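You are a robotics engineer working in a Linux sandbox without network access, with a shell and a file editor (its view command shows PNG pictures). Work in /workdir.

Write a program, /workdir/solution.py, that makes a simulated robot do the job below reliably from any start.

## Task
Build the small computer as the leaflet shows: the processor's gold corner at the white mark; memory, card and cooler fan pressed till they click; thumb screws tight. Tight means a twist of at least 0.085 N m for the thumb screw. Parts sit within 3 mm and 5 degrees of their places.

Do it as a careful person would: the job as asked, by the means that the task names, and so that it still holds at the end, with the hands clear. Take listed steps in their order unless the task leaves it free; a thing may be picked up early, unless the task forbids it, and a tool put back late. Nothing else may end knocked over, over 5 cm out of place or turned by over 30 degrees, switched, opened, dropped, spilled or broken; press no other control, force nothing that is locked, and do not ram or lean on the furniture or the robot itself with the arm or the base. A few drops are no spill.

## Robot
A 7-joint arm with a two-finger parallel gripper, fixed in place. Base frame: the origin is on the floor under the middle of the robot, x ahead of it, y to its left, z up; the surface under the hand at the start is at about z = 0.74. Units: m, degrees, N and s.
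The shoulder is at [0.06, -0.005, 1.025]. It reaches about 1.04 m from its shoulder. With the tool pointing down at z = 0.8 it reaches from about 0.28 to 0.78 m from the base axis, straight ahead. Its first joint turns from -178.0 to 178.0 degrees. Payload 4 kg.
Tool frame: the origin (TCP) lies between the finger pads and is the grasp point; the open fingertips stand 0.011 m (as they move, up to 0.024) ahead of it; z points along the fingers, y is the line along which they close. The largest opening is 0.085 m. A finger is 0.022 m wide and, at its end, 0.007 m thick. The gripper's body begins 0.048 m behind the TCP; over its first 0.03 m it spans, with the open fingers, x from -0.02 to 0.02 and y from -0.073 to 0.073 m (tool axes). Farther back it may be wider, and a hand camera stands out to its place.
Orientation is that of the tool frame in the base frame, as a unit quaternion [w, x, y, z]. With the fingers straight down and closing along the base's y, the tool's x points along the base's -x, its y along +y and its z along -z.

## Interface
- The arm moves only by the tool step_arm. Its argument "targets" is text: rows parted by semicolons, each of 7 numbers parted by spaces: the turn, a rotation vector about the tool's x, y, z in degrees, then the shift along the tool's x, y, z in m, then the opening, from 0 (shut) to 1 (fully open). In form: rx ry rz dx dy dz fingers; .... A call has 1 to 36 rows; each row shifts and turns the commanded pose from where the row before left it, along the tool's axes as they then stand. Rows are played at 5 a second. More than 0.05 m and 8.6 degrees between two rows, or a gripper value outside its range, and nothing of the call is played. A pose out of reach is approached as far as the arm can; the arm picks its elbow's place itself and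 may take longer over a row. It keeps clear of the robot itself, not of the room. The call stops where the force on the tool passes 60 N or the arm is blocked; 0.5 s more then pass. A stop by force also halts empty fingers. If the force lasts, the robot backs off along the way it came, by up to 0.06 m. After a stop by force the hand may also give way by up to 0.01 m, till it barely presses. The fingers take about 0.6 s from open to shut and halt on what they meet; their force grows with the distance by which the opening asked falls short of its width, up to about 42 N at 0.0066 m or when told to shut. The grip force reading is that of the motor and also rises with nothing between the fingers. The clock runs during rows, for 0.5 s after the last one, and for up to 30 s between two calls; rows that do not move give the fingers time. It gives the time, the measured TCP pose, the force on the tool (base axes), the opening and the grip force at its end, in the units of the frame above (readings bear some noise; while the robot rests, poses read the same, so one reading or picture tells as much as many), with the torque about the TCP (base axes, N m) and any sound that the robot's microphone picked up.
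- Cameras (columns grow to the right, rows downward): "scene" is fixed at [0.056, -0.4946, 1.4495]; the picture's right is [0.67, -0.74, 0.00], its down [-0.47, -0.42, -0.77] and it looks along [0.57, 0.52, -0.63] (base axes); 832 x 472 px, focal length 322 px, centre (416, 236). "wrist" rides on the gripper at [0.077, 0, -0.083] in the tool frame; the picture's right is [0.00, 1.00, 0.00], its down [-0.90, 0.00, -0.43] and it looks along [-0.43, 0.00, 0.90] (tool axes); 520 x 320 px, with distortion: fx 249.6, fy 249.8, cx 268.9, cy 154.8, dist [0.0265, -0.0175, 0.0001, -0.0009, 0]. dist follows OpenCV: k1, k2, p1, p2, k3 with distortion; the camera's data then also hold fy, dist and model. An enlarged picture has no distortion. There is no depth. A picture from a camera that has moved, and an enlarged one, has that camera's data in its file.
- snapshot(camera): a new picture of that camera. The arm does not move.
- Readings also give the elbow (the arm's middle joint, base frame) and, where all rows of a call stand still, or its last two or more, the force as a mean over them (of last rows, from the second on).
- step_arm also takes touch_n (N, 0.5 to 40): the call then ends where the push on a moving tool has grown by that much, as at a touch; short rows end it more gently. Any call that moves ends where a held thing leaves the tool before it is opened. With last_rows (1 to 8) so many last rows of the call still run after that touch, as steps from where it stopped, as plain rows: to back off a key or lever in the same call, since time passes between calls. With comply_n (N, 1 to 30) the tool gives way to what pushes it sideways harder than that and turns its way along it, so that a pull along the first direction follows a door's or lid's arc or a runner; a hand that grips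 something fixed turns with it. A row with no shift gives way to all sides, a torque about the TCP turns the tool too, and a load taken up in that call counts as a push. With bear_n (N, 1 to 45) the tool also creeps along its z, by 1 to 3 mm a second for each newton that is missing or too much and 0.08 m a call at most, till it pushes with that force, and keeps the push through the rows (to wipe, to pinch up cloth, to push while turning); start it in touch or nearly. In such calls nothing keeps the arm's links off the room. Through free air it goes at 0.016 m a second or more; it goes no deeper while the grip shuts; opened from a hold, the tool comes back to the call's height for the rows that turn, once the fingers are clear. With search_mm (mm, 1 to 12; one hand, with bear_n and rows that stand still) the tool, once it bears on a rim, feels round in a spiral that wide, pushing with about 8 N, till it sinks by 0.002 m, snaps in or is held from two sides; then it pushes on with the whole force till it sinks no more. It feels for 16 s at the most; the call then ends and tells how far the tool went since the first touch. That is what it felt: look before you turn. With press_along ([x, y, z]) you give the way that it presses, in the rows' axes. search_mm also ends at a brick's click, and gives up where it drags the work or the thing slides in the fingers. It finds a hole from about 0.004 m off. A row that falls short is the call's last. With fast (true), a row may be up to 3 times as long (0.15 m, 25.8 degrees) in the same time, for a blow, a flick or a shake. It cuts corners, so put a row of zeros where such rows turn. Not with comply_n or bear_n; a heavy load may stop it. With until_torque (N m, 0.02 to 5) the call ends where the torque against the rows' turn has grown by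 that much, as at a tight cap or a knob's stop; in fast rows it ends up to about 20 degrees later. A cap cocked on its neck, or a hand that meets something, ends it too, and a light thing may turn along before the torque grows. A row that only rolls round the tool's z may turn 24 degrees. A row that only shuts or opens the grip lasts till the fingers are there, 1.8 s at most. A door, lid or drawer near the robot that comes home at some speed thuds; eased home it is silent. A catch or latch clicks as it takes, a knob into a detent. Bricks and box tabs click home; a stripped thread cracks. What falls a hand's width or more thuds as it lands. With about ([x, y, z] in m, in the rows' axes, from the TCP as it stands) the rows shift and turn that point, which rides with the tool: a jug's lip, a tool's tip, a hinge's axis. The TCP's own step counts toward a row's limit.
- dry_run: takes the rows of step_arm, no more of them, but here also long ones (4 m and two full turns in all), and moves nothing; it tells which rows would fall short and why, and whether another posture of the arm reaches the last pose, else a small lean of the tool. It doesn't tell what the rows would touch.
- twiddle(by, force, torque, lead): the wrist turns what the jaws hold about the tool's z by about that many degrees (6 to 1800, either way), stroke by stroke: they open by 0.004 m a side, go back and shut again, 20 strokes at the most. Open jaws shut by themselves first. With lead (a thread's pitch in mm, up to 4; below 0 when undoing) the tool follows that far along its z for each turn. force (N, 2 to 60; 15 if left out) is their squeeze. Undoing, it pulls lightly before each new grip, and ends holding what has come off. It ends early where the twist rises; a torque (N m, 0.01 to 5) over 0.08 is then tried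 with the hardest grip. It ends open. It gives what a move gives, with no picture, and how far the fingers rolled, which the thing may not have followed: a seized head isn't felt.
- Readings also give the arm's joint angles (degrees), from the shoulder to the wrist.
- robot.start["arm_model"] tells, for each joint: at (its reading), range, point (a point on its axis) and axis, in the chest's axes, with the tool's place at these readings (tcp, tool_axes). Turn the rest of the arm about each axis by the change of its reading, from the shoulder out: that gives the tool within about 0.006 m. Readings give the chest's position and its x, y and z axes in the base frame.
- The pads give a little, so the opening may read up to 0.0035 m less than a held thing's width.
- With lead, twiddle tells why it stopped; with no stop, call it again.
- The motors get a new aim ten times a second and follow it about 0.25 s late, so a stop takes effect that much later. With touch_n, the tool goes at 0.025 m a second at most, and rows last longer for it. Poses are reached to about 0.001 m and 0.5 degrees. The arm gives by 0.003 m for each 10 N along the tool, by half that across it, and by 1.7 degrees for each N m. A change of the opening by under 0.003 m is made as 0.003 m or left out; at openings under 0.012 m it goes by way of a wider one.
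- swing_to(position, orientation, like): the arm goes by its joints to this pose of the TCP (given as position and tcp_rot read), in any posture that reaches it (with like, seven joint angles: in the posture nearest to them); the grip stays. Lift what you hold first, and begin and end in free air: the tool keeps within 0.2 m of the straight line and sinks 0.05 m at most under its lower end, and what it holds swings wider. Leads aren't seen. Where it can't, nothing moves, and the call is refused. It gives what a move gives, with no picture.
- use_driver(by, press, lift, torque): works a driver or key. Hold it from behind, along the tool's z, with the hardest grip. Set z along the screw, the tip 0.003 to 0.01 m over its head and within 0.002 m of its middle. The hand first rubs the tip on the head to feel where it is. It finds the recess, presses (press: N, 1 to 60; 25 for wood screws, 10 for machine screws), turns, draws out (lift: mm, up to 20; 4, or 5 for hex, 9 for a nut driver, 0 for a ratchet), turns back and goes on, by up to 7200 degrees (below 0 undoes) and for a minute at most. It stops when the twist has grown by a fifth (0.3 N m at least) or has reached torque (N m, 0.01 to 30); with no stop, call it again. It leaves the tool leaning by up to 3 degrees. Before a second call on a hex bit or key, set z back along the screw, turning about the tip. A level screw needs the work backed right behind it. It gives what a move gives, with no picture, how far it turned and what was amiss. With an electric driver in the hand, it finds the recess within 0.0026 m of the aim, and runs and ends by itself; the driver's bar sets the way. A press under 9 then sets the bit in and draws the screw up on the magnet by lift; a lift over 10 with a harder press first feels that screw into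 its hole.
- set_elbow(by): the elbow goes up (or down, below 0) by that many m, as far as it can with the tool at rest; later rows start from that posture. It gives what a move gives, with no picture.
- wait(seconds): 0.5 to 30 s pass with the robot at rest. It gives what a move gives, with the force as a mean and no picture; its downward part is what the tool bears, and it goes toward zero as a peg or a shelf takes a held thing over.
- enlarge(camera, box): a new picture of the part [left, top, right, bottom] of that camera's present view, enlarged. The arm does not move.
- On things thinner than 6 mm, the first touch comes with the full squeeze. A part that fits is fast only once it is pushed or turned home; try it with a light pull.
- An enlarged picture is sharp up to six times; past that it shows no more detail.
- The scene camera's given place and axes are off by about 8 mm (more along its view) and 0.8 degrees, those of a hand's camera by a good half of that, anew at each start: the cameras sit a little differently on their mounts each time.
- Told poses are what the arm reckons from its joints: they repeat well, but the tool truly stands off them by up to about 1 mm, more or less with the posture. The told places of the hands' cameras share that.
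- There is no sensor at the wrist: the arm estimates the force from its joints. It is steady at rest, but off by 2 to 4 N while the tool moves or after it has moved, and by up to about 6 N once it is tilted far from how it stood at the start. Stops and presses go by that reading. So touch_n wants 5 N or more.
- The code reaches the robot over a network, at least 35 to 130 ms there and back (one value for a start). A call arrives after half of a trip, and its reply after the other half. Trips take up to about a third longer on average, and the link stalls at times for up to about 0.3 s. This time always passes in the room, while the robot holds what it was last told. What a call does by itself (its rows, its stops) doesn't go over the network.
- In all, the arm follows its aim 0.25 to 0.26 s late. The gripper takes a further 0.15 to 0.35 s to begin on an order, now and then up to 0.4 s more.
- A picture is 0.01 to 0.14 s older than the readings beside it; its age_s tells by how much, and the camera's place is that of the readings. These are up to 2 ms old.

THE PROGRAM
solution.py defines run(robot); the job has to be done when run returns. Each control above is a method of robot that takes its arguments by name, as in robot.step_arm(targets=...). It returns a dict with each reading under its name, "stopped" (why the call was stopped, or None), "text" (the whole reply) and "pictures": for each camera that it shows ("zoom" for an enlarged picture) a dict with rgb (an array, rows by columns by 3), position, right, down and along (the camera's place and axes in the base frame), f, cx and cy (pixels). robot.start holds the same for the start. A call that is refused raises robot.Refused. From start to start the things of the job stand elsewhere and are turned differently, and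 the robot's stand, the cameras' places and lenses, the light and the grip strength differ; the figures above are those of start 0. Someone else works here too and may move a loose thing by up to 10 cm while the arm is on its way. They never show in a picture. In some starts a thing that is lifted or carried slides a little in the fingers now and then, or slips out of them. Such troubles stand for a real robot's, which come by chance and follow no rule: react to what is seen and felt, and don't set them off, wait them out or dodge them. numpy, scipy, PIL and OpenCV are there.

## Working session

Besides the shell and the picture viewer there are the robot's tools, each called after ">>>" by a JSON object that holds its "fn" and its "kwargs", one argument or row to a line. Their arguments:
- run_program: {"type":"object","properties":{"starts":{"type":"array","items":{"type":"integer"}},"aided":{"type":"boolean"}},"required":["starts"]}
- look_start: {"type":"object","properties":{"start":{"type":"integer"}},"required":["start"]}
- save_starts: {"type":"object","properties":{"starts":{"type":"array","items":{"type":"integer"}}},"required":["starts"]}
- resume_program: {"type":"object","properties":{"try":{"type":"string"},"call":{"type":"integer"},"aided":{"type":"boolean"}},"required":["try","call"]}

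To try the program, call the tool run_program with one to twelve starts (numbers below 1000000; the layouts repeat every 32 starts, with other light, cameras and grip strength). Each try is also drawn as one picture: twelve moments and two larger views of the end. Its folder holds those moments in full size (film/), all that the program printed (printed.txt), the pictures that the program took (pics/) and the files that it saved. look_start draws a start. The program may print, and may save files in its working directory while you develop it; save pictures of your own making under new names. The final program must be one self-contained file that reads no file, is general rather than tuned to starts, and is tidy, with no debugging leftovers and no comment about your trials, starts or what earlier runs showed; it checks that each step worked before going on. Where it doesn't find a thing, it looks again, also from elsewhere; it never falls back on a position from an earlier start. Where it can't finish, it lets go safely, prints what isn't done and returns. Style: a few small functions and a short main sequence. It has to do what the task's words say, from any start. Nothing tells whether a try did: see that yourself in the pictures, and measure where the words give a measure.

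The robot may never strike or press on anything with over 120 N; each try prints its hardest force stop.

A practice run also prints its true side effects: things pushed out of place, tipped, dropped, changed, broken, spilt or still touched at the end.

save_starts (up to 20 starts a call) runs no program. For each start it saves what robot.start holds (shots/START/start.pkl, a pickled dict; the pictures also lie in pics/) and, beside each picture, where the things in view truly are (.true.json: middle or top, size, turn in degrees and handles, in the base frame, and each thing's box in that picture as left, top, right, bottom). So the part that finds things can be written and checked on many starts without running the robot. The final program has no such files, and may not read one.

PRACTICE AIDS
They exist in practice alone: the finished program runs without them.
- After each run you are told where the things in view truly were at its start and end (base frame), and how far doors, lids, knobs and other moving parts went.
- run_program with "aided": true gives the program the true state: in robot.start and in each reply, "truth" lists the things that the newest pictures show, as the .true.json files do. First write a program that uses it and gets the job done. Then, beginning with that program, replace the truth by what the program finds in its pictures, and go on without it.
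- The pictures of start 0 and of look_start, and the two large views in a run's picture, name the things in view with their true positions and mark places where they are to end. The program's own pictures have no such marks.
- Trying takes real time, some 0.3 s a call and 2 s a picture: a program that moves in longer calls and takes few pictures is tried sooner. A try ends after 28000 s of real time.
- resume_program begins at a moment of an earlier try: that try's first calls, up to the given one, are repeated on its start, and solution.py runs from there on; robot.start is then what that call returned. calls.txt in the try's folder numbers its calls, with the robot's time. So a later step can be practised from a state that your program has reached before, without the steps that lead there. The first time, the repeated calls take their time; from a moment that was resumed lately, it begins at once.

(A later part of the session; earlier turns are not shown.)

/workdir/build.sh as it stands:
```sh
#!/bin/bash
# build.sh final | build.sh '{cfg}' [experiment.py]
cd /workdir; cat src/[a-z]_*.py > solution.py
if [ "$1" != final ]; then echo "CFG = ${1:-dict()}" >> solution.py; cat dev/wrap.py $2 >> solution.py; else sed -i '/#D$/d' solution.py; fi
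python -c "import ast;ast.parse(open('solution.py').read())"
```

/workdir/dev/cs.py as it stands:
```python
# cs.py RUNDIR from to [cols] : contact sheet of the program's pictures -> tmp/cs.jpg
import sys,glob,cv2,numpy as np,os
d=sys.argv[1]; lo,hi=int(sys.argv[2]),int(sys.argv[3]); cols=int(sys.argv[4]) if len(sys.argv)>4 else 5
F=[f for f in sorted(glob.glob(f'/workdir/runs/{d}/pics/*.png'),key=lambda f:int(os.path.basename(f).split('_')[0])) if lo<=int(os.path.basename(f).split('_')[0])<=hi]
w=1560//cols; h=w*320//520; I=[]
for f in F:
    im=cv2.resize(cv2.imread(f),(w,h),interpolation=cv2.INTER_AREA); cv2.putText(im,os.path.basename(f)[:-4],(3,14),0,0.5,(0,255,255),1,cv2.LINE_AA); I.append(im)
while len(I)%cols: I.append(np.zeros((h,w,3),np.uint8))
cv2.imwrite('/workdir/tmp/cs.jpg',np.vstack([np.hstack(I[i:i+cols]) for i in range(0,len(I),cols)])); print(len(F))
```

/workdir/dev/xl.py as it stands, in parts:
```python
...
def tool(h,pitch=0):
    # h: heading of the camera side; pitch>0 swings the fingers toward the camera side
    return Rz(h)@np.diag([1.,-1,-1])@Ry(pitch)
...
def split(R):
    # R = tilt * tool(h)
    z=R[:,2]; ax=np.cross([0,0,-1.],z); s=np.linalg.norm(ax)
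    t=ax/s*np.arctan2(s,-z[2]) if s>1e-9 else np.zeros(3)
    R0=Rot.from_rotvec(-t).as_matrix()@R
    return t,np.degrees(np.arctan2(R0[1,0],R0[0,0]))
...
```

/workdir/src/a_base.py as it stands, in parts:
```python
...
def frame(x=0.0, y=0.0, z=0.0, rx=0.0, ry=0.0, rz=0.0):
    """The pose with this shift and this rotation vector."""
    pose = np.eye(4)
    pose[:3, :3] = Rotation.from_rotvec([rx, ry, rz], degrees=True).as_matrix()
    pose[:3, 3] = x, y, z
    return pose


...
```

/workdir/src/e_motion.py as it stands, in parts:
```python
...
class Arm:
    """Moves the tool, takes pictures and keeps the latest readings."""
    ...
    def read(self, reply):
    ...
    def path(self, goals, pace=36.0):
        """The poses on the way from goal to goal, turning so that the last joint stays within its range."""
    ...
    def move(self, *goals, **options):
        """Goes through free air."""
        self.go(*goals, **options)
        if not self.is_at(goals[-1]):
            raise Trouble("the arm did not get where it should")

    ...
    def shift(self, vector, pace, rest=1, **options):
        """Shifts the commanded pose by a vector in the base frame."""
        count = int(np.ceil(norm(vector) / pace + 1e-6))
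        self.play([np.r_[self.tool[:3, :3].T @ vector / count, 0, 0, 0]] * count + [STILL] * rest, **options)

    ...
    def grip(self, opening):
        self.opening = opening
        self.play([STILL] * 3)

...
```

View /workdir/tmp/cs.jpg

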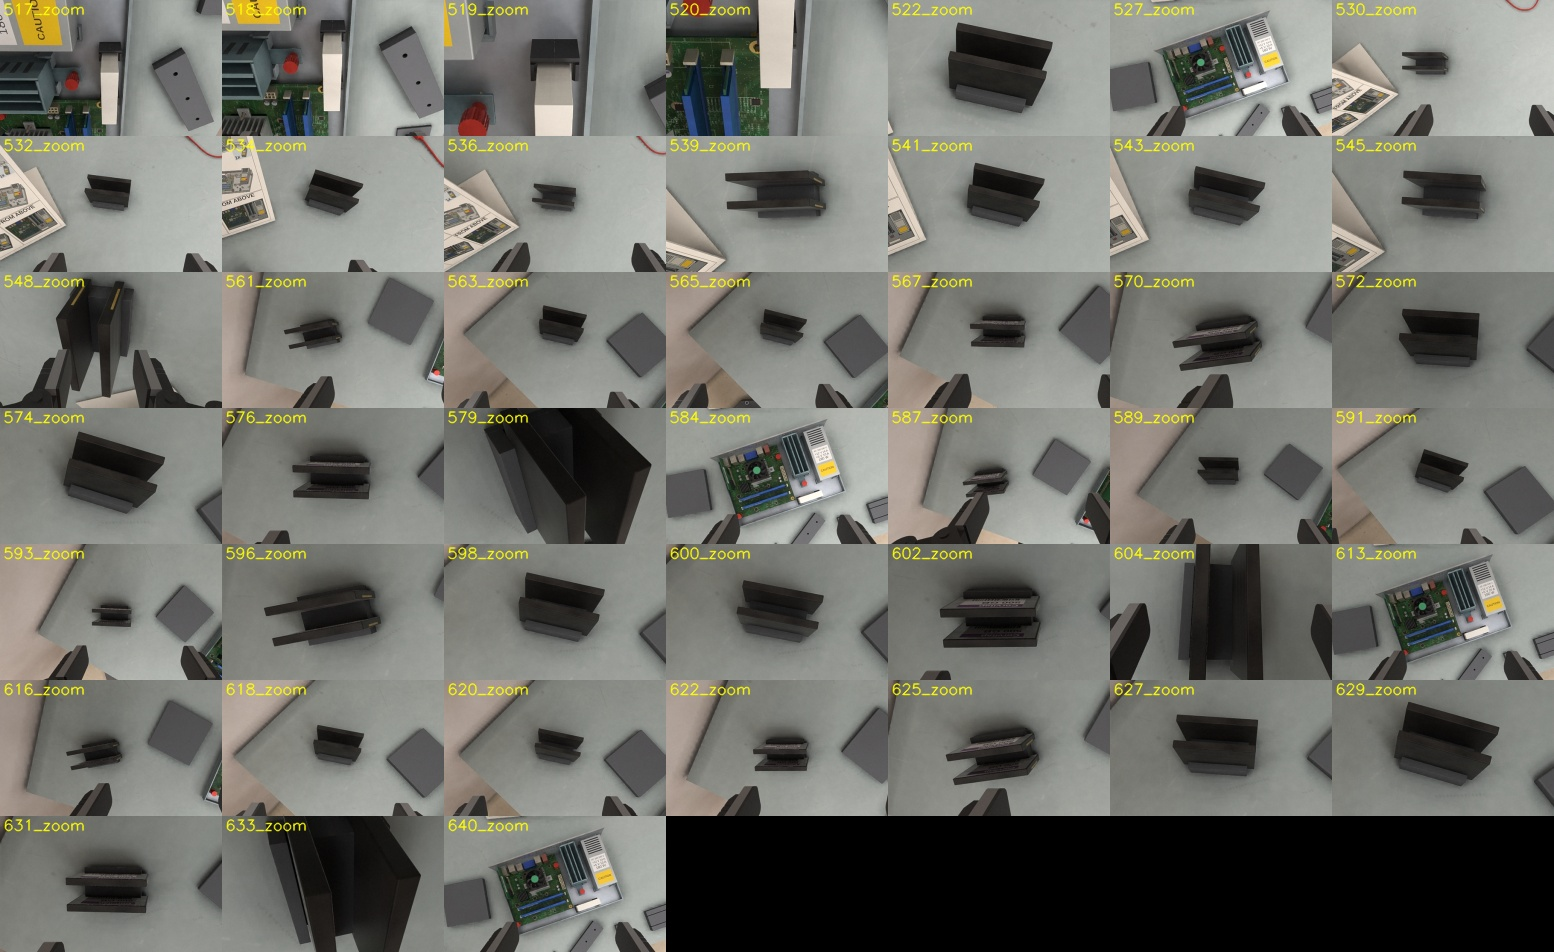

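```bash
cd /workdir; cat src/e_motion.py src/h_plan.py
```

```text
# ---------------------------------------------------------------- the arm

FULL_OPENING, UPPER_ARM, FOREARM, WRIST_TO_TCP = 85.3, 420.8, 314.4, 309.5
CAMERA_TILT = 25.4
STILL = np.zeros(6)


class Trouble(Exception):
    """A step did not work."""


class Slipped(Trouble):
    """The part has left the fingers."""


class Refusal(Trouble):
    """The robot does not take an order."""


def hand_pose(point, heading, pitch=0.0):
    """The tool pointing down, its camera towards the heading, pitched about the closing line."""
    return frame(*point, rz=heading) @ frame(rx=180) @ frame(ry=pitch)


def heading_of(tool):
    return np.degrees(np.arctan2(tool[..., 1, 0] + tool[..., 0, 1], tool[..., 0, 0] - tool[..., 1, 1]))


def lean_of(tool):
    return np.degrees(np.arctan2(norm(tool[..., :2, 2], axis=-1), -tool[..., 2, 2]))


def pose_terms(tool):
    """The tool's position, the level rotation vector by which it leans, and its heading without that lean."""
    axis = np.cross([0, 0, -1], tool[:3, 2])
    return np.r_[tool[:3, 3], axis / (norm(axis) + 1e-12) * lean_of(tool), heading_of(tool)]


def wrist_of(tool):
    return tool[..., :3, 3] - WRIST_TO_TCP * tool[..., :3, 2]


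def wrist_roll(tool):
    """About the angle of the last joint in this pose, with the elbow up."""
    return wrapped(heading_of(tool) - bearing(wrist_of(tool)))


def reachable(tool):
    """Whether the arm takes this pose with the elbow up and some room left in its joints."""
    wrist = wrist_of(tool) - SHOULDER
    span, out = norm(wrist, axis=-1), norm(wrist[..., :2], axis=-1)
    slope = np.arctan2(wrist[..., 2], out) - np.arccos(
        np.clip((span ** 2 + FOREARM ** 2 - UPPER_ARM ** 2) / (2 * span * FOREARM), -1, 1))
    bend = np.cos(slope) * (wrist[..., :2] * tool[..., :2, 2]).sum(-1) / out + np.sin(slope) * tool[..., 2, 2]
    return (span > 248) & (span < UPPER_ARM + FOREARM - 8) & (out > 110) & (bend > np.cos(np.radians(110)))


class Arm:
    """Moves the tool, takes pictures and keeps the latest readings."""

    def __init__(self, robot):
        self.robot, self.opening, self.clicked = robot, FULL_OPENING, False
        self.read(robot.start)
        self.lens = robot.start["pictures"]["wrist"]
        self.camera, self.mount = inv(self.tool) @ camera_pose(self.lens), frame()

    def read(self, reply):
        self.stopped, self.joints = reply["stopped"], reply["joint angles"]
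        self.tool = frame(*1000 * np.array(reply["position"]))
        self.tool[:3, :3] = Rotation.from_quat(np.roll(reply["tcp_rot"], -1)).as_matrix()
        self.width, self.squeeze = 1000 * reply["gripper_width"], reply["grasp_force"]
        self.elbow = 1000 * np.array(reply["elbow"])
        self.force = np.array(reply.get("mean force", reply["wrist_force"]), float)
        self.clicked |= any(sound in str(reply.get("heard")) for sound in ("click", "snap"))
        if self.stopped and "left the tool" in self.stopped:
            raise Slipped("it slipped out of the fingers")

    def call(self, control, **arguments):
        try:
            self.read(getattr(self.robot, control)(**arguments))
        except self.robot.Refused as refusal:
            raise Refusal("the robot refused: %s" % refusal) from refusal

    def play(self, steps, **options):
        """Plays steps, each the six offsets in the tool's frame, until one stops."""
        rows = [" ".join("%.6f" % value for value in (*step[3:], *step[:3] / 1000, min(self.opening / FULL_OPENING, 1)))
                for step in steps]
        for first in range(0, len(rows), 36):
            self.call("step_arm", targets=";".join(rows[first:first + 36]), **options)
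            if self.stopped:
                return

    def path(self, goals, pace=36.0):
        """The poses on the way from goal to goal, turning so that the last joint stays within its range."""
        poses, roll = [self.tool], self.joints[6] + wrapped(wrist_roll(self.tool) - self.joints[6])
        for goal in goals:
            start = pose_terms(poses[-1])
            change = pose_terms(goal) - start
            swing = wrapped(bearing(wrist_of(goal)) - bearing(wrist_of(poses[-1])))
            change[6] = wrist_roll(goal) - roll + swing if abs(wrapped(change[6])) > 15 else wrapped(change[6])
            roll += change[6] - swing
            count = int(np.ceil(max(norm(change[:3]) / pace, (norm(change[3:6]) + abs(change[6])) / 6.5, 0.1)))
            share = np.arange(1, count + 1) / count
            poses += [frame(*terms[:6]) @ hand_pose([0, 0, 0], terms[6])
                      for terms in start + np.outer(share - 0.04 * np.sin(2 * np.pi * share), change)]
        return poses

    def go(self, *goals, pace=36.0, rest=2, **options):
        poses = self.path(goals, pace)
        self.play([offsets(inv(a) @ b) for a, b in zip(poses, poses[1:])] + [STILL] * rest, **options)

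    def is_at(self, goal):
        error = offsets(inv(self.tool) @ goal)
        return not self.stopped and norm(error[:3]) < 8 and norm(error[3:]) < 6

    def move(self, *goals, **options):
        """Goes through free air."""
        self.go(*goals, **options)
        if not self.is_at(goals[-1]):
            raise Trouble("the arm did not get where it should")

    def align(self, goal):
        """Goes through free air and takes out most of what the joints' friction leaves over."""
        unloaded = self.force
        self.move(goal, pace=12.0)
        for _ in range(4):
            error = offsets(inv(self.tool) @ goal)
            if (np.abs(error) < 0.5).all() or norm(self.force - unloaded) > 12:
                return
            self.move(self.tool @ frame(*0.6 * error))

    def shift(self, vector, pace, rest=1, **options):
        """Shifts the commanded pose by a vector in the base frame."""
        count = int(np.ceil(norm(vector) / pace + 1e-6))
        self.play([np.r_[self.tool[:3, :3].T @ vector / count, 0, 0, 0]] * count + [STILL] * rest, **options)

    def is_caught(self):
        """Tries whether what the fingers hold is kept from moving along their closing line."""
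        across = self.tool[:3, 1]
        self.shift(3 * across, 1.5, rest=3)
        start = self.tool
        self.shift(-6 * across, 1.5, rest=3)
        travel = (start - self.tool)[:3, 3] @ across
        self.shift(3 * across, 1.5, rest=2)
        note("travel", travel)  #D
        return travel < 3.8

    def press(self, push, unloaded, point, target):
        """Presses with a growing force till a click or the push is reached, then lets up.

        The point, given in the tool's frame, is kept over the target, from which the arm's give would drive it outward.
        """
        aim, outward = self.tool[:3, 3], frame(rz=bearing(target))[:3, 0]
        for _ in range(16):
            load = self.force - unloaded
            if self.clicked or load[2] > push - 2 or moved(self.tool, point)[2] < target[2] - 4:
                break
            deeper = 0.45 * min(push - load[2], 5 + load[2] / 3, 9)
            sideways = (0.6 * (target - moved(self.tool, point)) + 0.15 * load) * [1, 1, 0] - 0.12 * deeper * outward
            self.shift(sideways - [0, 0, deeper], 1.2, rest=3)
            aim = aim + sideways - [0, 0, deeper]
            note("      p", (moved(self.tool, point) - target) @ frame(rz=bearing(target))[:3, :3], (self.force - unloaded) @ frame(rz=bearing(target))[:3, :3])  #D
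            if self.stopped:
                return
        self.shift(self.tool[:3, 3] - aim, 5.0, rest=3)

    def grip(self, opening):
        self.opening = opening
        self.play([STILL] * 3)

    def raise_elbow(self):
        """Puts the elbow up again if it has wandered to the side."""
        sideways = frame(rz=bearing(wrist_of(self.tool)))[:3, 1]
        if abs((self.elbow - SHOULDER) @ sideways) > 110:
            self.call("set_elbow", by=0.2)

    def swing(self, goal):
        """Goes by the joints to the goal, and arrives with the elbow up."""
        quaternion = np.roll(Rotation.from_matrix(goal[:3, :3]).as_quat(), 1)
        self.call("swing_to", position=(goal[:3, 3] / 1000).tolist(), orientation=quaternion.tolist(),
                  like=[float(bearing(goal[:3, 3])), 20, 0, 80, 0, 80, float(wrist_roll(goal))])

    def look(self, points=None, margin=8.0):
        """A picture of the hand camera, enlarged on the points if there are any."""
        size = np.array(self.lens["rgb"].shape[1::-1])
        low, high = np.zeros(2), size
        if points is not None:
            seen = moved(inv(self.tool @ self.camera @ self.mount), points)
            pixels = [self.lens["cx"], self.lens["cy"]] + self.lens["f"] * seen[:, :2] / np.maximum(seen[:, 2:], 1)
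            low, high = np.clip([pixels.min(0) - margin, pixels.max(0) + margin], 0, size)
        half = max(*(high - low) / size, 0.17) * size / 2
        middle = np.clip((low + high) / 2, half, size - half)
        reply = self.robot.enlarge(camera="wrist", box=[int(round(v)) for v in (*middle - half, *middle + half)])
        picture = Picture(reply["pictures"]["zoom"], self.mount)
        self.tool = picture.told @ inv(self.camera)
        picture.blockers = [(hand(self.width - 1.2), self.tool)]
        return picture


# ---------------------------------------------------------------- planning a move

Holds = namedtuple("Holds", "tools points widths depths slacks costs")
Plan = namedtuple("Plan", "cost step hold width depth slack opening")
REGRASP_COST, RUN_IN = 12.0, 25.0


def face_holds(handle, face, half):
    """The holds from over one face of a handle, as (tool, point held, width, depth, area of the pad that bears)."""
    pad = np.array([(x, 0, -z) for x in np.arange(-10.5, 11) for z in np.arange(0.25, 37, 0.5) if abs(x) - z < 8.6])
    reach = 10 * int(max(half[0] - 8, 0) / 10)
    for depth, pitch in product([depth for depth in handle.depths if depth <= max(2 * half[2], 6)], np.arange(-60, 61, 7.5)):
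        tip = hand_pose([0, 0, 0], 0, pitch)
        tip = raised(tip, -depth - moved(tip, [(x, 0, z) for x, z in PAD])[:, 2].min())
        x, _, z = moved(tip, pad).T
        x, tool = x[(z < 0) & (z > -2 * half[2])], face @ tip @ frame(z=-fingertip(2 * half[1]))
        for slide in range(-reach, reach + 1, 10):
            slid = tool.copy()
            slid[:3, 3] += (slide - x.mean()) * face[:3, 0]
            yield slid, moved(face, [slide, 0, -depth / 2]), 2 * half[1], depth, (abs(x - x.mean() + slide) < half[0]).sum() / 2


@lru_cache(None)
def holds_of(name):
    """All ways to hold a part that keep the fingers off the rest of it, in the part's frame."""
    kind, found = KINDS[name], []
    for handle, axes in product(kind.handles, Rotation.create_group("O").as_matrix()):
        across, bounds = "xyz"[np.abs(axes[:, 1]).argmax()], np.reshape(handle.bounds, (3, 2))
        if across not in handle.across:
            continue
        half = np.abs(axes.T @ np.ptp(bounds, axis=1)) / 2
        face = frame(*bounds.mean(1) + half[2] * axes[:, 2])
        face[:3, :3] = axes
        fingers = np.r_[edge_points(pads(2 * half[1] + 1), 1.0), edge_points(gripper(2 * half[1] + 1)[:-1], 4.0)]
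        proud = [solid for solid in kind.solids if np.abs(corners([solid], inv(face))[:, 1]).max() > half[1] + 0.5]
        for tool, point, width, depth, area in face_holds(handle, face, half):
            if not proud or distance(moved(tool, fingers), proud) > 0.05:
                cost = 80 / np.sqrt(area) + 2 * handle.across.index(across)
                found += [(turn @ tool, moved(turn, point), width, depth, 0, cost) for turn in turns_of(name)]
    return Holds(*map(np.array, zip(*found)))


def rough_holds(name, pose, count):
    """Holds on any two opposite spots of a part in this pose. By their slack it turns as the fingers close."""
    solids, aspects, random, found = KINDS[name].solids, aspects_of(name), np.random.default_rng(), []
    spots, normals = (np.swapaxes(field[:, :, :12], 1, 2).reshape(-1, 3) for field in (aspects.spots, aspects.normals))
    behind = (spots * normals).sum(1)[:, None] - normals @ spots.T
    opposite = (normals @ normals.T < -0.95) & (behind > 0) & (cdist(spots, spots) ** 2 - behind ** 2 < 6)
    spots, normals = moved(pose, spots + middle_of(solids)), normals @ pose[:3, :3].T
    skin = np.r_[spots, moved(pose, edge_points(solids, 2.0))]
    picks = random.choice(np.argwhere(opposite & (abs(normals[:, 2]) < 0.9)), count)
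    for pair, normal in zip(spots[picks], normals[picks[:, 0]]):
        x, y, z = pair[0] - pair[1]
        heading, roll = np.degrees([np.arctan2(-x, y), np.arctan2(z, np.hypot(x, y)) * min(random.uniform(0, 1.5), 1)])
        tip = (hand_pose(pair.mean(0), heading + random.laplace(0, 5)) @ frame(rx=roll + random.laplace(0, 3))
               @ frame(ry=random.normal(0, 30)) @ frame(random.uniform(-9, 9), 0, 1 + random.exponential(5)))
        ends, points = moved(inv(tip), pair), moved(inv(tip), skin)
        margin, between = min(11 - abs(ends[:, 0]).max(), -ends[:, 2].max()), points[(abs(points[:, 0]) < 12) & (points[:, 2] < 1)]
        if margin > 1 and between[:, 2].min() > -37 and np.ptp(between[:, 1]) < min(np.ptp(ends[:, 1]) + 9, FULL_OPENING - 6):
            width, slack = np.ptp(between[:, 1]), np.ptp(between[:, 1]) - np.ptp(ends[:, 1])
            tool = inv(pose) @ tip @ frame(0, between[:, 1].min() + width / 2, -fingertip(width))
            cost = 8 + slack + 16 / margin + 100 * (1 - (normal @ tip[:3, 1]) ** 2)
            depth = pair[:, 2].max() - moved(tip, [(x, 0, z) for x, z in PAD])[:, 2].min()
            found.append((tool, moved(inv(pose), pair.mean(0)), width, depth, slack + 0.1, cost))
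    return Holds(*map(np.array, zip(*found))) if found else holds_of(name)


def strain(name, holds, pose, steepest=62):
    """What each hold costs with the part in this pose; endless where the arm or the table rule it out."""
    costs = np.full(len(holds.costs), np.inf)
    some = np.flatnonzero(holds.tools[:, :3, 2] @ pose[2, :3] < -np.cos(np.radians(steepest)))
    tools = pose @ holds.tools[some]
    lean, roll = lean_of(tools), wrist_roll(tools)
    lowest = np.c_[pad_points(tools, holds.widths[some])[..., 2], tools[:, 2, :3] @ corners(CAMERAS).T + tools[:, 2, 3:]].min(1)
    possible = (abs(roll) < 165 - 0.8 * lean) & (lowest > TABLE_Z + 0.1)
    possible &= reachable(tools) & reachable(raised(tools @ frame(z=-RUN_IN), 90))
    lever = norm((holds.points[some] - middle_of(KINDS[name].solids)) @ pose[:2, :3].T, axis=1)
    costs[some[possible]] = (lean / 16 + 1.5 * (lean / 45) ** 4 + (lever / 21) ** 2 + (roll / 130) ** 4)[possible]
    return costs


@lru_cache(None)
def hand_shape(width):
    return CAMERAS + hand(width), edge_points(CAMERAS + hand(width)), corners(CAMERAS + gripper(width))


def clearance(width, tool, solids):
    """The gap between the hand, at this opening, and the solids. Only the pads may come near the table."""
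    own, edges, body = hand_shape(round(2 * width) / 2)
    spine = moved(tool, [[0, 0, z] for z in (0, -80, -160, -280)])
    near = [solid for solid in solids if (spine @ solid.normals.T - solid.limits).max(1).min() < 120] or solids
    return min(distance(moved(tool, edges), near), distance(corners(near, inv(tool)), own), moved(tool, body)[:, 2].min() - TABLE_Z)


def obstacles(bench, lot, seat):
    """All solids that the hand must keep off while it moves the part in this seat."""
    things = [*bench.things(but=lot), (lot.solids(but=seat), lot.pose), (SURROUNDINGS, bench.case)]
    return [solid for thing in things for solid in placed(*thing)]


def rest_step(lot, seat):
    """The step that puts a part down in this seat."""
    sunk = max(extent(lot.stand)[1, 2] - extent(lot.kind.solids, seat)[0, 2], 0) if lot.stand else 0
    return Step(lot.name, lot, seat, sunk + 1, 0.6 * sunk if sunk > 2 else 10)


def on_table(step):
    return isinstance(step.host, Lot) and not step.host.stand


def free_spots(bench, radius, near, count=2):
    """Places on the table, well within reach, where a part has room all round."""
    spots = moved(bench.case, [(x, y, TABLE_Z - FLOOR_Z) for x in range(-440, 481, 20) for y in range(-180, 181, 20)])
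    outlines = [footprint(*thing) for thing in bench.things()]
    room = np.array([min(-cv2.pointPolygonTest(line, spot[:2].tolist(), True) for line in outlines) for spot in spots]) - radius
    inside = moved(inv(bench.case), spots)[:, 1] - extent(TABLE_TOP)[0, 1] - radius
    merit = np.minimum(room, 70) + np.minimum(inside, 80) / 2
    merit -= abs(norm((spots - SHOULDER)[:, :2], axis=1) - 480) / 3 + norm(spots - near, axis=1) / 15
    merit[(room < 10) | (inside < 25)] = -np.inf
    for _ in range(count):
        if merit.max() > -np.inf:
            best = spots[merit.argmax()]
            merit[norm(spots - best, axis=1) < 150] = -np.inf
            yield best


def rests(bench, name, origin, leaving):
    """The steps that would put a part down for another hold: in the vacant slots of its stand, or on the table."""
    kind, steps = KINDS[name], []
    for lot in bench.lots:
        if lot.name == name and lot.stand and lot.pose is not None:
            taken = [extent(kind.solids, seat).mean(0) for seat in lot.seats if seat is not leaving]
            for seat, slot in product(kind.seats, kind.slots):
                if all(norm((middle - seat[:3, 3])[:2]) > 15 for middle in taken):
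                    steps += [rest_step(lot, frame(*seat[:3, 3]) @ frame(rz=turn) @ frame(*-seat[:3, 3]) @ seat @ slot)
                              for turn in (0, 180)]
    for spot in free_spots(bench, norm(np.ptp(extent(kind.solids), axis=0)) / 2, origin.pose[:3, 3]):
        for side, yaw in product(kind.sides, range(0, 360, 45)):
            steps.append(rest_step(Lot(name, frame(*spot, rz=bearing(spot) + yaw), []), lying(name, side)))
    return steps


def onward_costs(bench, step, lot, seat, moves):
    """The steps that could take a part on, each with the cost of the way from there to its goal."""
    goals = [step._replace(place=step.place @ turn) for turn in turns_of(step.name)]
    targets, holds = goals + rests(bench, step.name, lot, seat), holds_of(step.name)
    strains = np.array([strain(step.name, holds, bench.goal(target), 1 if target.fastening == "screw" else 62) for target in targets])
    onward = np.r_[np.zeros(len(goals)), np.full(len(targets) - len(goals), np.inf)]
    for _ in range(4):
        by_hold = (strains + onward[:, None]).min(0) + holds.costs
        onward[len(goals):] = REGRASP_COST * (1 + moves) + (strains[len(goals):] + by_hold).min(1)
    return targets, onward, strains


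def repeat_costs(bench, tools):
    """What keeps the hand from taking hold again in a pose that has failed more than once."""
    failures = sum((norm((tools - failed)[:, :3, 3], axis=1) < 20) & (norm((tools - failed)[:, :3, :3], axis=(1, 2)) < 0.6)
                   for failed in bench.failed_holds)
    return 8 * np.maximum(failures - 1, 0)


def best_plan(bench, pose, solids, holds, targets, costs):
    """The plainest of the holds and targets, with the costs given for each pair, that leaves the hand room at both ends."""
    name, best = targets[0].name, Plan(np.inf, *[None] * 6)
    costs = costs + holds.costs + strain(name, holds, pose) + repeat_costs(bench, pose @ holds.tools)
    order = np.argsort(costs.min(0))[:np.isfinite(costs).any(0).sum()]
    near = [solid for solid in solids if distance(moved(pose, edge_points(KINDS[name].solids)), [solid]) < 20]
    tips = pad_points(pose @ holds.tools[order], holds.widths[order] + 3)
    order = order[np.broadcast_to(distance(tips, near), order.shape) > 0.3]
    for k in order[np.unique(np.geomspace(1, len(order) + 1, 1500).astype(int))[:-1] - 1]:
        width = holds.widths[k]
        if costs[:, k].min() >= best.cost:
            break
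        room = clearance(width, pose @ holds.tools[k], solids)
        for spare, enough in ((12, 2), (5, 1), (3, 0.3)) * int(room > 0.3):
            opening = np.clip(width + spare, 13, FULL_OPENING)
            gap = min(room, clearance(opening, pose @ holds.tools[k], solids))
            if gap > enough:
                break
        else:
            continue
        for t in np.argsort(costs[:, k])[:20]:
            cost = costs[t, k] + 30 / spare ** 2 + 2 * max(3 - gap, 0)
            if cost >= best.cost:
                break
            there = clearance(max(width + 4, 13), bench.goal(targets[t]) @ holds.tools[k], solids)
            cost += 2 * max(1.5 - there, 0)
            if there > -1.2 and cost < best.cost:
                best = Plan(cost, targets[t], holds.tools[k], width, holds.depths[k], holds.slacks[k], opening)
    return best


def plan_move(bench, step, lot, seat, moves):
    """How to hold a part and where to take it. One that lies awkwardly is taken anyhow and laid on the table."""
    name, pose, solids = step.name, lot.pose @ seat, obstacles(bench, lot, seat)
    targets, onward, strains = onward_costs(bench, step, lot, seat, moves)
    plans = [best_plan(bench, pose, solids, holds_of(name), targets, strains + onward[:, None])]
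    spots = [(target._replace(place=raised(target.place, 10)), cost) for target, cost in zip(targets, onward) if on_table(target)]
    spots += [(target._replace(place=raised(lying(name, frame(*-pose[:3, 3]) @ pose), 10)), 200) for target, _ in spots[::5]]
    for count in (8000, 60000) if lot.loose and spots else ():
        holds = rough_holds(name, pose, count)
        costs = np.array([strain(name, holds, bench.goal(target)) + cost for target, cost in spots])
        plans.append(best_plan(bench, pose, solids, holds, [target for target, _ in spots], costs))
        if any(plan.step for plan in plans):
            break
    return min(plans, key=lambda plan: plan.cost)


def plan_drag(bench, lot, seat):
    """For a part that the fingers cannot get round: the shut tool on its top, and the shift that gives it most room."""
    solids, pose, around = lot.kind.solids, lot.pose @ seat, obstacles(bench, lot, seat)
    low, high = extent(solids, pose)
    spot = np.r_[(low + high)[:2] / 2, high[2]]
    tool = max((hand_pose(spot, bearing(spot) + turn, pitch) @ frame(z=-fingertip(0))
                for turn in range(-90, 91, 15) for pitch in (0, 15, 30)),
               key=lambda tool: (reachable(raised(tool, 90)), min(clearance(0, tool, around), 10) - lean_of(tool) / 5))
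    walls = [solid for solid in around if extent([solid])[1, 2] > low[2] + 2]
    points, rooms = moved(pose, edge_points(solids, 8.0))[:, None], {}
    for way in range(0, 360, 10):
        for shift in np.outer(range(10, 151, 10), frame(rz=way)[:3, 0]):
            gaps, end = distance(points + shift, walls), frame(*shift) @ tool
            near_edge = moved(inv(bench.case), spot + shift)[1] < extent(TABLE_TOP)[0, 1] + 70
            if gaps.min() < -1 or near_edge or not reachable(end) or clearance(0, end, around) < 1:
                break
            rooms[tuple(shift)] = np.sqrt(np.clip(gaps, 0, 30)).mean()
    if not rooms:
        raise Trouble("there is no way to take hold of it")
    return tool, np.array(max(rooms, key=rooms.get))


def plan_rest(bench, step, lot, seat, hold):
    """The step that puts down a part which was taken with this hold and does not go into its place."""
    targets, onward, strains = onward_costs(bench, step, lot, seat, 0)
    allowed = (holds_of(step.name).tools == hold).all((1, 2)) & (onward[:, None] > 0)
    plan = best_plan(bench, lot.pose @ seat, obstacles(bench, lot, seat), holds_of(step.name), targets,
                     np.where(allowed, strains + onward[:, None], np.inf))
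    return plan.step or rest_step(lot, seat)
```

```bash
cd /workdir && sed -n '185,297p' src/g_lost.py; cat dev/pn.py | cut -c1-260; ls shots | tr '\n' ' '
```

```text
    return chosen


def colour_gains(picture, solids, poses, things):
    """For each of a part's possible poses, the area that it explains better than the known things do, and all that it covers."""
    seen = np.concatenate([corners(solids, inv(picture.pose) @ pose) for pose in poses])
    low, high = picture.pixels(seen).min(0), picture.pixels(seen).max(0)
    pixels = pixel_grid(low - 20, high + 20, 160)
    pixels = pixels[picture.inside(pixels, 1)]
    pixels = pixels[trace(picture.blockers, picture.pose, picture.rays(pixels))[0] > seen[:, 2].min()]
    if len(pixels) < 500:
        return np.zeros((2, len(poses)))
    depth, behind, _ = trace(things, picture.pose, picture.rays(pixels))
    depths, colours, _ = map(np.array, zip(*(trace([(solids, pose)], picture.pose, picture.rays(pixels)) for pose in poses)))
    shades = shade_of(sampled(cv2.GaussianBlur(picture.rgb, (0, 0), 0.8), pixels[None])[0])
    usual = shade_of([behind, *np.where((depths < depth)[..., None], colours, behind)])
    misses = (shades - usual - np.median(shades - usual, (0, 1))) / (2 * leeway(usual))
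    hits = (1 / (1 + (misses ** 2).sum(2))).sum(1)
    return np.array([hits[1:] - hits[0], (depths < depth).sum(1)]) * (high - low + 40).prod() * (seen[:, 2].mean() / picture.focal / 160) ** 2


def best_pose(name, pictures, things, poses, last):
    """Of a part's possible poses, the one that close pictures bear out best, in doubt the one most like its last.

    Also gives the share of its edges, and that of its area, which speak for it.
    """
    solids = KINDS[name].solids
    middle, sides = frame(*middle_of(solids)), np.ptp(extent(solids), axis=0)
    spread = [2, 2, 2, *230 / np.sqrt(sides @ sides - sides ** 2)]
    poses, matches = zip(*(fit(pictures, solids, pose, spread, things, pose @ middle) for pose in poses))
    gains, areas = np.mean([colour_gains(picture, solids, poses, things) for picture in pictures], 0)
    _dbg.append((gains, areas, np.array(matches), poses))  #D
    merits = gains - [turn_between(name, pose, last) / 30 for pose in poses]
    best = np.argmax(np.where(np.array(matches) > max(matches) - 0.12, merits, -np.inf))
    again = fit(pictures, solids, poses[best], spread, things, poses[best] @ middle)
    return *max(again, (poses[best], matches[best]), key=lambda result: result[1]), gains[best] / (areas[best] + 1)


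def at_rest(name, pose):
    """The pose, made level if it nearly is, and brought to the table, the case's floor or the stand if it is nearly there."""
    if name == "thumb screw":
        pose = pose @ frame(rz=np.degrees(np.arctan2(-pose[2, 1], -pose[2, 0])))
    kind, axis = KINDS[name], pose[:3, abs(pose[2, :3]).argmax()]
    middle, tilt = extent(kind.solids, pose).mean(0), np.degrees(np.cross(axis, [0, 0, np.sign(axis[2])]))
    pose = frame(*middle, *tilt * (norm(tilt) < 2)) @ frame(*-middle) @ pose
    levels = np.array([TABLE_Z, FLOOR_Z, TABLE_Z + extent(kind.solids, kind.seats[0])[0, 2]])
    gap = min(levels - extent(kind.solids, pose)[0, 2], key=abs)
    return raised(pose, gap * (abs(gap) < 2))


def look_round(bench, point, radius):
    """Pictures of the space round a point from several sides, other ones each time."""
    arm, pictures = bench.arm, []
    here = frame(*point, rz=bearing(point) + np.random.uniform(-25, 25))
    arm.go(raised(arm.tool, np.clip(LOOK_Z - arm.tool[2, 3], 0, 60)), rest=0)
    arm.opening = FULL_OPENING
    for offset in ((0, -170, 0), (-130, 0, 0), (0, 170, 0), (110, 0, 0)):
        spot = np.clip(moved(inv(bench.case) @ here, offset), [-420, -230, -8], [520, 100, -8])
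        bench.travel(view_pose(moved(bench.case, spot), point), rest=3)
        pictures.append(arm.look(corners([box(-radius, radius, -radius, radius, -20, 20, GREY)], here), 0))
        pictures[-1].blockers.append((LEAFLET_SPACE, bench.leaflet))
    return pictures


def refit_lots(bench, pictures, spot):
    """Corrects the poses of the lots round a spot, which a falling part may have pushed."""
    for lot in bench.lots:
        if lot.pose is not None and lot.solids() and norm(lot.pose[:3, 3] - spot) < 160:
            pose, match = refit(pictures, lot.solids(), lot.pose, bench.things(but=lot)[:-1])
            if match > 0.5:
                lot.pose = raised(pose, TABLE_Z - pose[2, 3])


def find_lost(bench, name):
    """Looks for a part that is loose, where it last was and then all over the bench, and notes it as a lot."""
    solids = KINDS[name].solids
    middle, radius = middle_of(solids), norm(np.ptp(extent(solids), axis=0)) / 2
    fellows, last = [moved(pose, middle) for pose in bench.poses_of(name)], moved(bench.lost, middle)
    elsewhere = sorted(moved(bench.case, [(*spot, 17) for spot in SURVEY_SPOTS]), key=lambda spot: norm(spot - last))
    for spot in [np.r_[last[:2], TABLE_Z + 25], *elsewhere]:
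        wide = look_round(bench, spot, 140)
        refit_lots(bench, wide, spot)
        things = [*bench.things()[:-1], (TABLE_TOP, bench.case)]
        poses, score = likely_poses(name, wide, things, fellows, frame(*spot - last) @ bench.lost)
        note("   likely", len(poses), score)  #D
        if score > 0.25:
            close = look_round(bench, moved(poses[0], middle), radius + 15)
            poses += [bench.lost] * int(norm(moved(poses[0], middle) - last) < 20)
            pose, match, share = best_pose(name, close, things, poses, bench.lost)
            note("   share", share)  #D
            _dump(bench, name, wide, close, pose, match)  #D
            if match > 0.3 and match * share > 0.03:
                bench.lost, ground = None, frame(*pose[:2, 3], TABLE_Z)
                bench.lots.insert(0, Lot(name, ground, [inv(ground) @ at_rest(name, pose)]))
                return
    raise Trouble("it was not found")


def locate(bench, name):
    """The lot that holds the next part of this kind. One that is missing from the kit is looked for as a loose one."""
    if bench.lost is not None:
        find_lost(bench, name)
    lot = next(lot for lot in bench.lots if lot.name == name and lot.seats)
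    known = lot.pose
    for shift in ((0, 0), (60, -50), (-50, 50), (30, 80)):
        if lot.pose is None:
            survey(bench, shift)
        if lot.loose or lot.pose is not None and inspect(bench, lot):
            return lot
    lot.pose, bench.lost = known, (bench.case if known is None else known) @ lot.seats.pop()
    return locate(bench, name)


# nominal plans on all benches: pn.py OUT [steps]
src=open('/workdir/dev/pl3.py').read(); exec(src[:src.index('CASES=')])
def two(a):
    s,k=a; run=RUNS[s]
    try: b=state(run,0)
    except Exception: return s,k,None
    for j,st in enumerate(STEPS[:k+1]):
        lot=next(l for l in b.lots if l.name==st.name and l.seats)
        if lot.pose is None: return s,k,None
        seat=min(lot.seats,key=lambda seat:norm((lot.pose@seat)[:3,3]-SHOULDER))
        if j<k: lot.give_up(seat); b.built.append((st.name,KINDS[st.name].solids,inv(b.case)@b.goal(st)))
    # the true way round: within 90 (processor: 45) of the case
    n=4 if st.name=='processor' else 2
    lot.pose=min((lot.pose@frame(rz=360*i/n) for i in range(n)),key=lambda p:abs(wrapped(yaw_of(p)-yaw_of(b.case))))
    try: p=plan_move(b,st,lot,seat,0)
    except Trouble: return s,k,'FAIL'
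    return s,k,(round(p.cost,1),isinstance(p.step.host,str),round(float(lean_of(lot.pose@seat@p.hold))),p.depth,p.width)
if __name__=='__main__':
    ks=[int(a) for a in sys.argv[2:]] or range(15)
    with mp.Pool(2) as pool: R=pool.map(two,[(s,k) for k in ks for s in sorted(RUNS)],1)
    pickle.dump(R,open(sys.argv[1],'wb'))
    for k in ks: print(k,STEPS[k].name[:5],' '.join('%s'%(r if not isinstance(r,tuple) else '%.0f/%d%s'%(r[0],r[2],'' if r[1] else 'R')) for s,j,r in R if j==k))
0 1 10 11 12 13 14 15 16 17 18 19 2 3 4 5 6 7 8 9 
```

```bash
cd /workdir
python - <<'E'
import glob,os
for r,ps in (('050_start24',(344,376,409,467,541,616,623)),('050_start27',(520,522,548))):
    P=sorted(int(os.path.basename(f).split('_')[0]) for f in glob.glob(f'runs/{r}/pics/*zoom.png'))
    C=[l.split() for l in open(f'runs/{r}/calls.txt')]; E=[int(c[0]) for c in C if c[3]=='enlarge']
    print(len(P),len(E),[(p,E[P.index(p)]) for p in ps])
E
sed -n '570,590p' runs/050_start24/calls.txt | tr '\n' ';'; sed -n '1,14p;36,110p' dev/wrap.py | cut -c1-330
```

```text
281 281 [(344, 306), (376, 337), (409, 368), (467, 423), (541, 495), (616, 567), (623, 574)]
264 264 [(520, 476), (522, 478), (548, 503)]
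570 1559.4 s step_arm;571 1561.2 s step_arm;572 1563.3 s step_arm;573 1569.5 s step_arm;574 1569.6 s enlarge;575 1569.6 s enlarge;576 1569.7 s enlarge;577 1571.7 s enlarge;578 1573.7 s step_arm;579 1574.8 s step_arm;580 1576.0 s step_arm;581 1578.7 s step_arm;582 1580.5 s step_arm;583 1582.2 s step_arm;584 1584.1 s step_arm;585 1586.1 s step_arm;586 1588.0 s step_arm;587 1590.0 s step_arm;588 1591.9 s step_arm;589 1593.8 s step_arm;590 1595.8 s step_arm;

# ======== DEV ONLY ========
import os, sys, time, pickle, traceback, inspect as _insp, json
np.set_printoptions(suppress=True, linewidth=220, precision=2)
cv2.setNumThreads(1)
_L = {'f': None, 'n': 0, 'pic': 0, 'truth': {}, 't': 0}
_dbg = []
def note(*a):
    if _L['f'] is None: _L['f'] = open('log.txt', 'w')
    print(*[np.round(x, 2) if isinstance(x, (float, np.ndarray, np.floating)) else x for x in a], file=_L['f'], flush=True)
_fit = fit
def fit(pictures, solids, pose, spread, around=(), pivot=None):
    t = time.process_time(); q, m = _fit(pictures, solids, pose, spread, around, pivot); who = _insp.stack(0)[1].function
    if p.step is None: note('   plan NONE'); return p
    h = p.step.host
    note('   plan', h if isinstance(h, str) else ('STAND' if h.stand else 'TABLE', p.step.place[2, :3].round(1)), 'hold', p.hold[:3, 3], p.hold[:3, 2], 'lean %.0f %.0f' % (lean_of(lot.pose @ seat @ p.hold), lean_of(bench.goal(p.step) @ p.hold)), np.array(p[3:]), 'cost %.0f' % p.cost, 'cpu %.1f' % (time.process_time() - t)); retu
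NAMES={'mainboard':'small mainboard','power unit':'slim power unit','memory':'blue memory module','thumb screw':'thumb screw','cooler fan':'cooler fan','processor':'new processor','cage':'twin drive cage','drive':'small hard drive','card':'network card','heatsink':'small heatsink','case fan':'white case fan'}
def _pk(p):
    d = dict(p.__dict__); d['rgb'] = p.rgb.astype(np.uint8); d['blockers'] = [([tuple(s) for s in S], w) for S, w in p.blockers]; return d
def _true(name, near):
    for n in sorted(_L['truth'], reverse=True)[:6]:
        c = [t for t in _L['truth'][n] if t['name'] == NAMES[name]]
        if c: return sorted(c, key=lambda t: (t['tilt'] < 5 and any(norm(1000 * np.array(t['centre']) - q) < 6 for q in _L.get('known', ())), norm(1000 * np.array(t['centre'][:2]) - near[:2])))[0]
def _draw(p, solids, q, around=()):
    l = outline(p, solids, q, around, 5); im = p.rgb[..., ::-1].astype(np.uint8).copy()
    if len(l.points):
        uv = p.pixels(moved(inv(p.pose) @ q, l.points)); g, w = edge_gaps(l, uv, 1.2)
        for u, k in zip(uv, w): cv2.circle(im, (int(u[0] * 16), int(u[1] * 16)), 13, (0, 255, 0) if k > .4 else (255, 0, 255), -1, cv2.LINE_AA, 4)
    return cv2.resize(im, (520, 320))
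def _dump(bench, name, wide, close, pose, match):
    S = KINDS[name].solids; c = moved(pose, extent(S).mean(0)); _L['dump'] = _L.get('dump', 0) + 1; t = _true(name, c)
    note('   FOUND', _L['dump'], name, moved(inv(bench.case), c).round(0), 'up', pose[2, :3].round(2), 'm', match, t and ('true off', (1000 * np.array(t['centre']) - c).round(1), 'tilt', t['tilt'], round(np.degrees(np.arccos(pose[2, 2]))), 'yaw', t['yaw'], round(yaw_of(pose))))
    cv2.imwrite('found%02d.jpg' % _L['dump'], np.hstack([_draw(p, S, pose, bench.things()[:-1]) for p in close[:2]]))
    pickle.dump(dict(name=name, lost=bench.lost, wide=[_pk(p) for p in wide], near=[_pk(p) for p in close], truth=t, case=bench.case, pose=pose, things=[([tuple(s) for s in S], w) for S, w in bench.things()]), open('lost%02d.pkl' % _L['dump'], 'wb'))
_fl = find_lost
def find_lost(bench, name):
    _save(bench, _L['k'] - 1, 'find%02d.pkl' % (_L.get('dump', 0) + 1)); note('   SEARCH', _L.get('dump', 0) + 1, 'after call', _L['n']); return _fl(bench, name)
class Spy:
    def __init__(s, robot): s.robot = robot; s.start = robot.start; s.Refused = robot.Refused
    def __getattr__(s, name):
        def call(**k):
            who = [f.function for f in _insp.stack(0)[2:8]]
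            r = getattr(s.robot, name)(**k); _L['n'] += 1
            for t in r.get('truth') or []: _L['truth'].setdefault(_L['n'], []).append({a: b for a, b in t.items() if 'box' not in a})
            if 'position' in r:
                _L['t'] = r.get('time', _L['t']); extra = {a: b for a, b in k.items() if a not in ('targets', 'position', 'orientation', 'like', 'press_along')}
                odd = [l for l in r['text'].split('\n') if not l.split(':')[0] in ('time', 'position', 'tcp_rot', 'wrist_force', 'moment', 'gripper_width', 'grasp_force', 'joint angles', 'elbow', 'chest position', 'chest axes')]
                note('  c%d' % _L['n'], '%.0fs' % _L['t'], name if name != 'step_arm' else '<'.join(w for w in who[1:4]), len(k.get('targets', '').split(';')), extra or '', 1000 * np.array(r['position']), 'F', r['wrist_force'], 'M', r['moment'], 'w %.1f' % (1000 * r['gripper_width']), 'g', r['grasp_force'], 'j3,7', r['joint angl
            return r
        return call
def _save(bench, k, file=None):
    a = bench.arm
    pickle.dump(dict(k=k, n=_L['n'], camera=a.camera, mount=a.mount, lens=a.lens, opening=a.opening,
                     bench={key: v for key, v in bench.__dict__.items() if key not in ('arm', 'built', 'lots', 'load')}, lots=[(l.name, l.pose, l.seats, not l.loose) for l in bench.lots], built=[(n, p) for n, _, p in bench.built]), open(file or 'state%02d.pkl' % k, 'wb'))
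_prepare, _install = prepare, install
def prepare(robot):
    if CFG.get('resume'):
        st = pickle.load(open(CFG['resume'], 'rb')); a = Arm.__new__(Arm); a.robot, a.clicked = robot, False
        a.read(robot.wait(seconds=0.5)); a.camera, a.mount, a.lens, a.opening = st['camera'], st['mount'], st['lens'], st['opening']
        bench = Bench(a, None); bench.lots = []
        for n, p, seats, kit in st['lots']: l = Lot(n, p, None if kit or 'lost' not in st['bench'] else seats); l.seats = seats; bench.lots.append(l)
        bench.__dict__.update(st['bench']); bench.case[2, 3] = FLOOR_Z; bench.built = [(n, CASE if n == 'case' else KINDS[n].solids, p) for n, p in st['built']]
        _L['n'] += st['n']; del STEPS[:st['k']]; _L['k'] = st['k']
    else:
        bench = _prepare(robot); _L['k'] = 0
        note('mount', offsets(bench.arm.mount), 'case', offsets(bench.case), 'leaflet', offsets(inv(bench.case) @ bench.leaflet))
        for l in bench.lots: note('  lot', l.name, None if l.pose is None else offsets(l.pose)[[0, 1, 5]])
    if 'count' in CFG: del STEPS[CFG['count']:]
    return bench
def install(bench, step):
    if _L['k'] in CFG.get('skip', ()): _L['k'] += 1; return
    _L['name'] = step.name; _save(bench, _L['k']); note('== step', _L['k'], step.name, 'after call', _L['n'], 'cpu %.0f' % time.process_time()); _L['k'] += 1
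    r = _install(bench, step); _save(bench, _L['k']); return r
_run = run
def run(robot):
    t = time.time(); note('keys', list(robot.start))
    try: _run(Spy(robot))
    except Exception as e:
        note(traceback.format_exc()); print('EXC', repr(e), 'step', _L.get('k'))
    note('END real %.0f cpu %.0f' % (time.time() - t, time.process_time())); pickle.dump(_L['truth'], open('truth.pkl', 'wb'))
```

```bash
cd /workdir && sed -n '566,573p' runs/050_start24/calls.txt | tr '\n' ';'; cat > dev/e12.py <<'E'

def run(robot):
    arm = Arm.__new__(Arm); arm.robot, arm.clicked = robot, False; arm.read(robot.wait(seconds=0.5)); arm.opening = arm.width
    def show(tag):
        r = robot.snapshot(camera="scene"); r2 = robot.snapshot(camera="wrist"); seen = {}
        for t in (r.get('truth') or []) + (r2.get('truth') or []):
            if 'memory' in t['name']: seen[(t['name'][-6:], *[round(1000 * x) for x in t['centre']])] = (t['yaw'], t['tilt'])
        print(tag, arm.tool[:3, 3].round(1), 'y', arm.tool[:3, 1].round(3), 'z', arm.tool[:3, 2].round(2), 'F', arm.force, 'w %.1f' % arm.width, seen)
    show('before'); arm.grip(0); show('gripped')
    arm.shift([0, 0, 25], 4.0, touch_n=20); show('lifted')
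    arm.shift([0, 0, -25], 4.0, touch_n=7); show('lowered')
    y = arm.tool[:3, 1]; turn = np.degrees(np.cross(y, [y[0], y[1], 0])); foot = np.r_[arm.tool[:2, 3], 750]
    arm.move(frame(*foot, *turn) @ frame(*-foot) @ arm.tool); show('level')
    arm.shift([0, 0, 25], 4.0, touch_n=20); show('lifted')
E
./build.sh 'dict()' dev/e12.py
```

```text
566 1552.5 s step_arm;567 1552.6 s enlarge;568 1553.8 s step_arm;569 1558.3 s step_arm;570 1559.4 s step_arm;571 1561.2 s step_arm;572 1563.3 s step_arm;573 1569.5 s step_arm;
```

>>> {"fn": "resume_program", "kwargs": {
  "try": "050_start24",
  "call": 570,
  "aided": true
}}

```text
start 24: the program ran to its end; ended at 1571 s after 18 calls; force stops 0; side effects: mini ram is still touched; picture: runs/051_start24/film.png
truly, at the start (base frame, m): small mainboard middle [0.665, 0.191, 0.768], turned -77.0 degrees; new processor middle [0.469, 0.065, 0.756], turned -62.0 degrees; small heatsink middle [0.485, 0.165, 0.757], turned -81.0 degrees; slim power unit middle [0.5, -0.522, 0.761], turned -56.0 degrees; twin drive cage middle [0.645, -0.369, 0.763], turned -100.0 degrees; small hard drive middle [0.798, -0.454, 0.78], turned -92.0 degrees; small hard drive middle [0.797, -0.488, 0.78], turned -92.0 degrees; white case fan middle [0.405, -0.288, 0.77], turned -74.0 degrees; thumb screw middle [0.404, -0.058, 0.763], turned -93.0 degrees; thumb screw middle [0.402, -0.1, 0.763], turned -93.0 degrees; thumb screw middle [0.4, -0.142, 0.763], turned -93.0 degrees; cooler fan middle [0.415, 0.305, 0.747], turned -81.0 degrees; blue memory module middle [0.472, -0.357, 0.76], turned -82.0 degrees; blue memory module middle [0.504, -0.353, 0.76], turned -82.0 degrees; network card middle [0.425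, -0.223, 0.769], turned -88.0 degrees; processor rest middle [0.469, 0.065, 0.747], turned -62.0 degrees
truly, at the end (base frame, m): small mainboard middle [0.629, -0.025, 0.77], turned -90.0 degrees; small heatsink middle [0.647, -0.037, 0.783], turned 90.0 degrees; slim power unit middle [0.5, -0.522, 0.761], turned -56.0 degrees; twin drive cage middle [0.645, -0.369, 0.763], turned -100.0 degrees; small hard drive middle [0.798, -0.454, 0.78], turned -92.0 degrees; small hard drive middle [0.797, -0.488, 0.78], turned -92.0 degrees; white case fan middle [0.403, -0.288, 0.77], turned -79.0 degrees; thumb screw middle [0.673, -0.102, 0.765], turned -120.0 degrees; thumb screw middle [0.4, -0.142, 0.763], turned -93.0 degrees; cooler fan middle [0.647, -0.036, 0.802], turned -90.0 degrees; blue memory module middle [0.475, -0.354, 0.842], turned 150.0 degrees; blue memory module middle [0.507, -0.352, 0.76], turned -82.0 degrees; network card middle [0.667, 0.037, 0.784], turned -91.0 degrees; memory stand middle [0.491, -0.354, 0.746], turned -82.0 degrees; card stand middle [0.431, -0.217, 0.746], turned 2.0 degrees; screw stand middle [0.402, -0.1, 0.748], turned -93.0 degrees
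before [ 457.7 -331.8  843.5] y [-0.98 -0.14 -0.15] z [ 0.2  -0.69 -0.69] F [0.84 0.47 2.  ] w 16.5 {('module', 465, -355, 815): (-171.0, 90), ('module', 506, -351, 760): (-81.0, 0), (' stand', 490, -354, 746): (-81.0, 0)}
gripped [ 457.7 -331.8  843.6] y [-0.98 -0.14 -0.15] z [ 0.2  -0.69 -0.7 ] F [0.75 0.44 2.03] w 5.0 {('module', 465, -355, 815): (-171.0, 90), ('module', 506, -352, 760): (-81.0, 0), (' stand', 491, -354, 746): (-81.0, 0)}
lifted [ 457.6 -331.2  868.8] y [-0.98 -0.14 -0.15] z [ 0.2  -0.69 -0.7 ] F [-0.7  0.5  0.7] w 5.0 {('module', 465, -355, 840): (-171.0, 90), ('module', 506, -352, 760): (-82.0, 0), (' stand', 491, -354, 746): (-82.0, 0)}
lowered [ 457.5 -332.   847.4] y [-0.98 -0.14 -0.15] z [ 0.2  -0.69 -0.69] F [2.7 2.7 0.7] w 5.0 {('module', 465, -355, 819): (-171.0, 90), ('module', 506, -352, 760): (-82.0, 0), (' stand', 491, -354, 746): (-82.0, 0)}
level [ 472.3 -330.3  845.7] y [-0.99 -0.14 -0.  ] z [ 0.1  -0.71 -0.7 ] F [1.76 1.19 0.08] w 5.0 {('module', 475, -354, 817): (136.0, 90), ('module', 507, -352, 760): (-82.0, 0), (' stand', 491, -354, 746): (-82.0, 0)}
lifted [ 471.9 -330.1  871. ] y [-0.99 -0.14 -0.  ] z [ 0.1  -0.71 -0.7 ] F [0.9 1.7 0.9] w 5.0 {('module', 475, -354, 842): (150.0, 90), ('module', 507, -352, 760): (-82.0, 0), (' stand', 491, -354, 746): (-82.0, 0)}
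```

```bash
cd /workdir; python dev/cs.py 050_start24 616 657 4
```

```text
8
```

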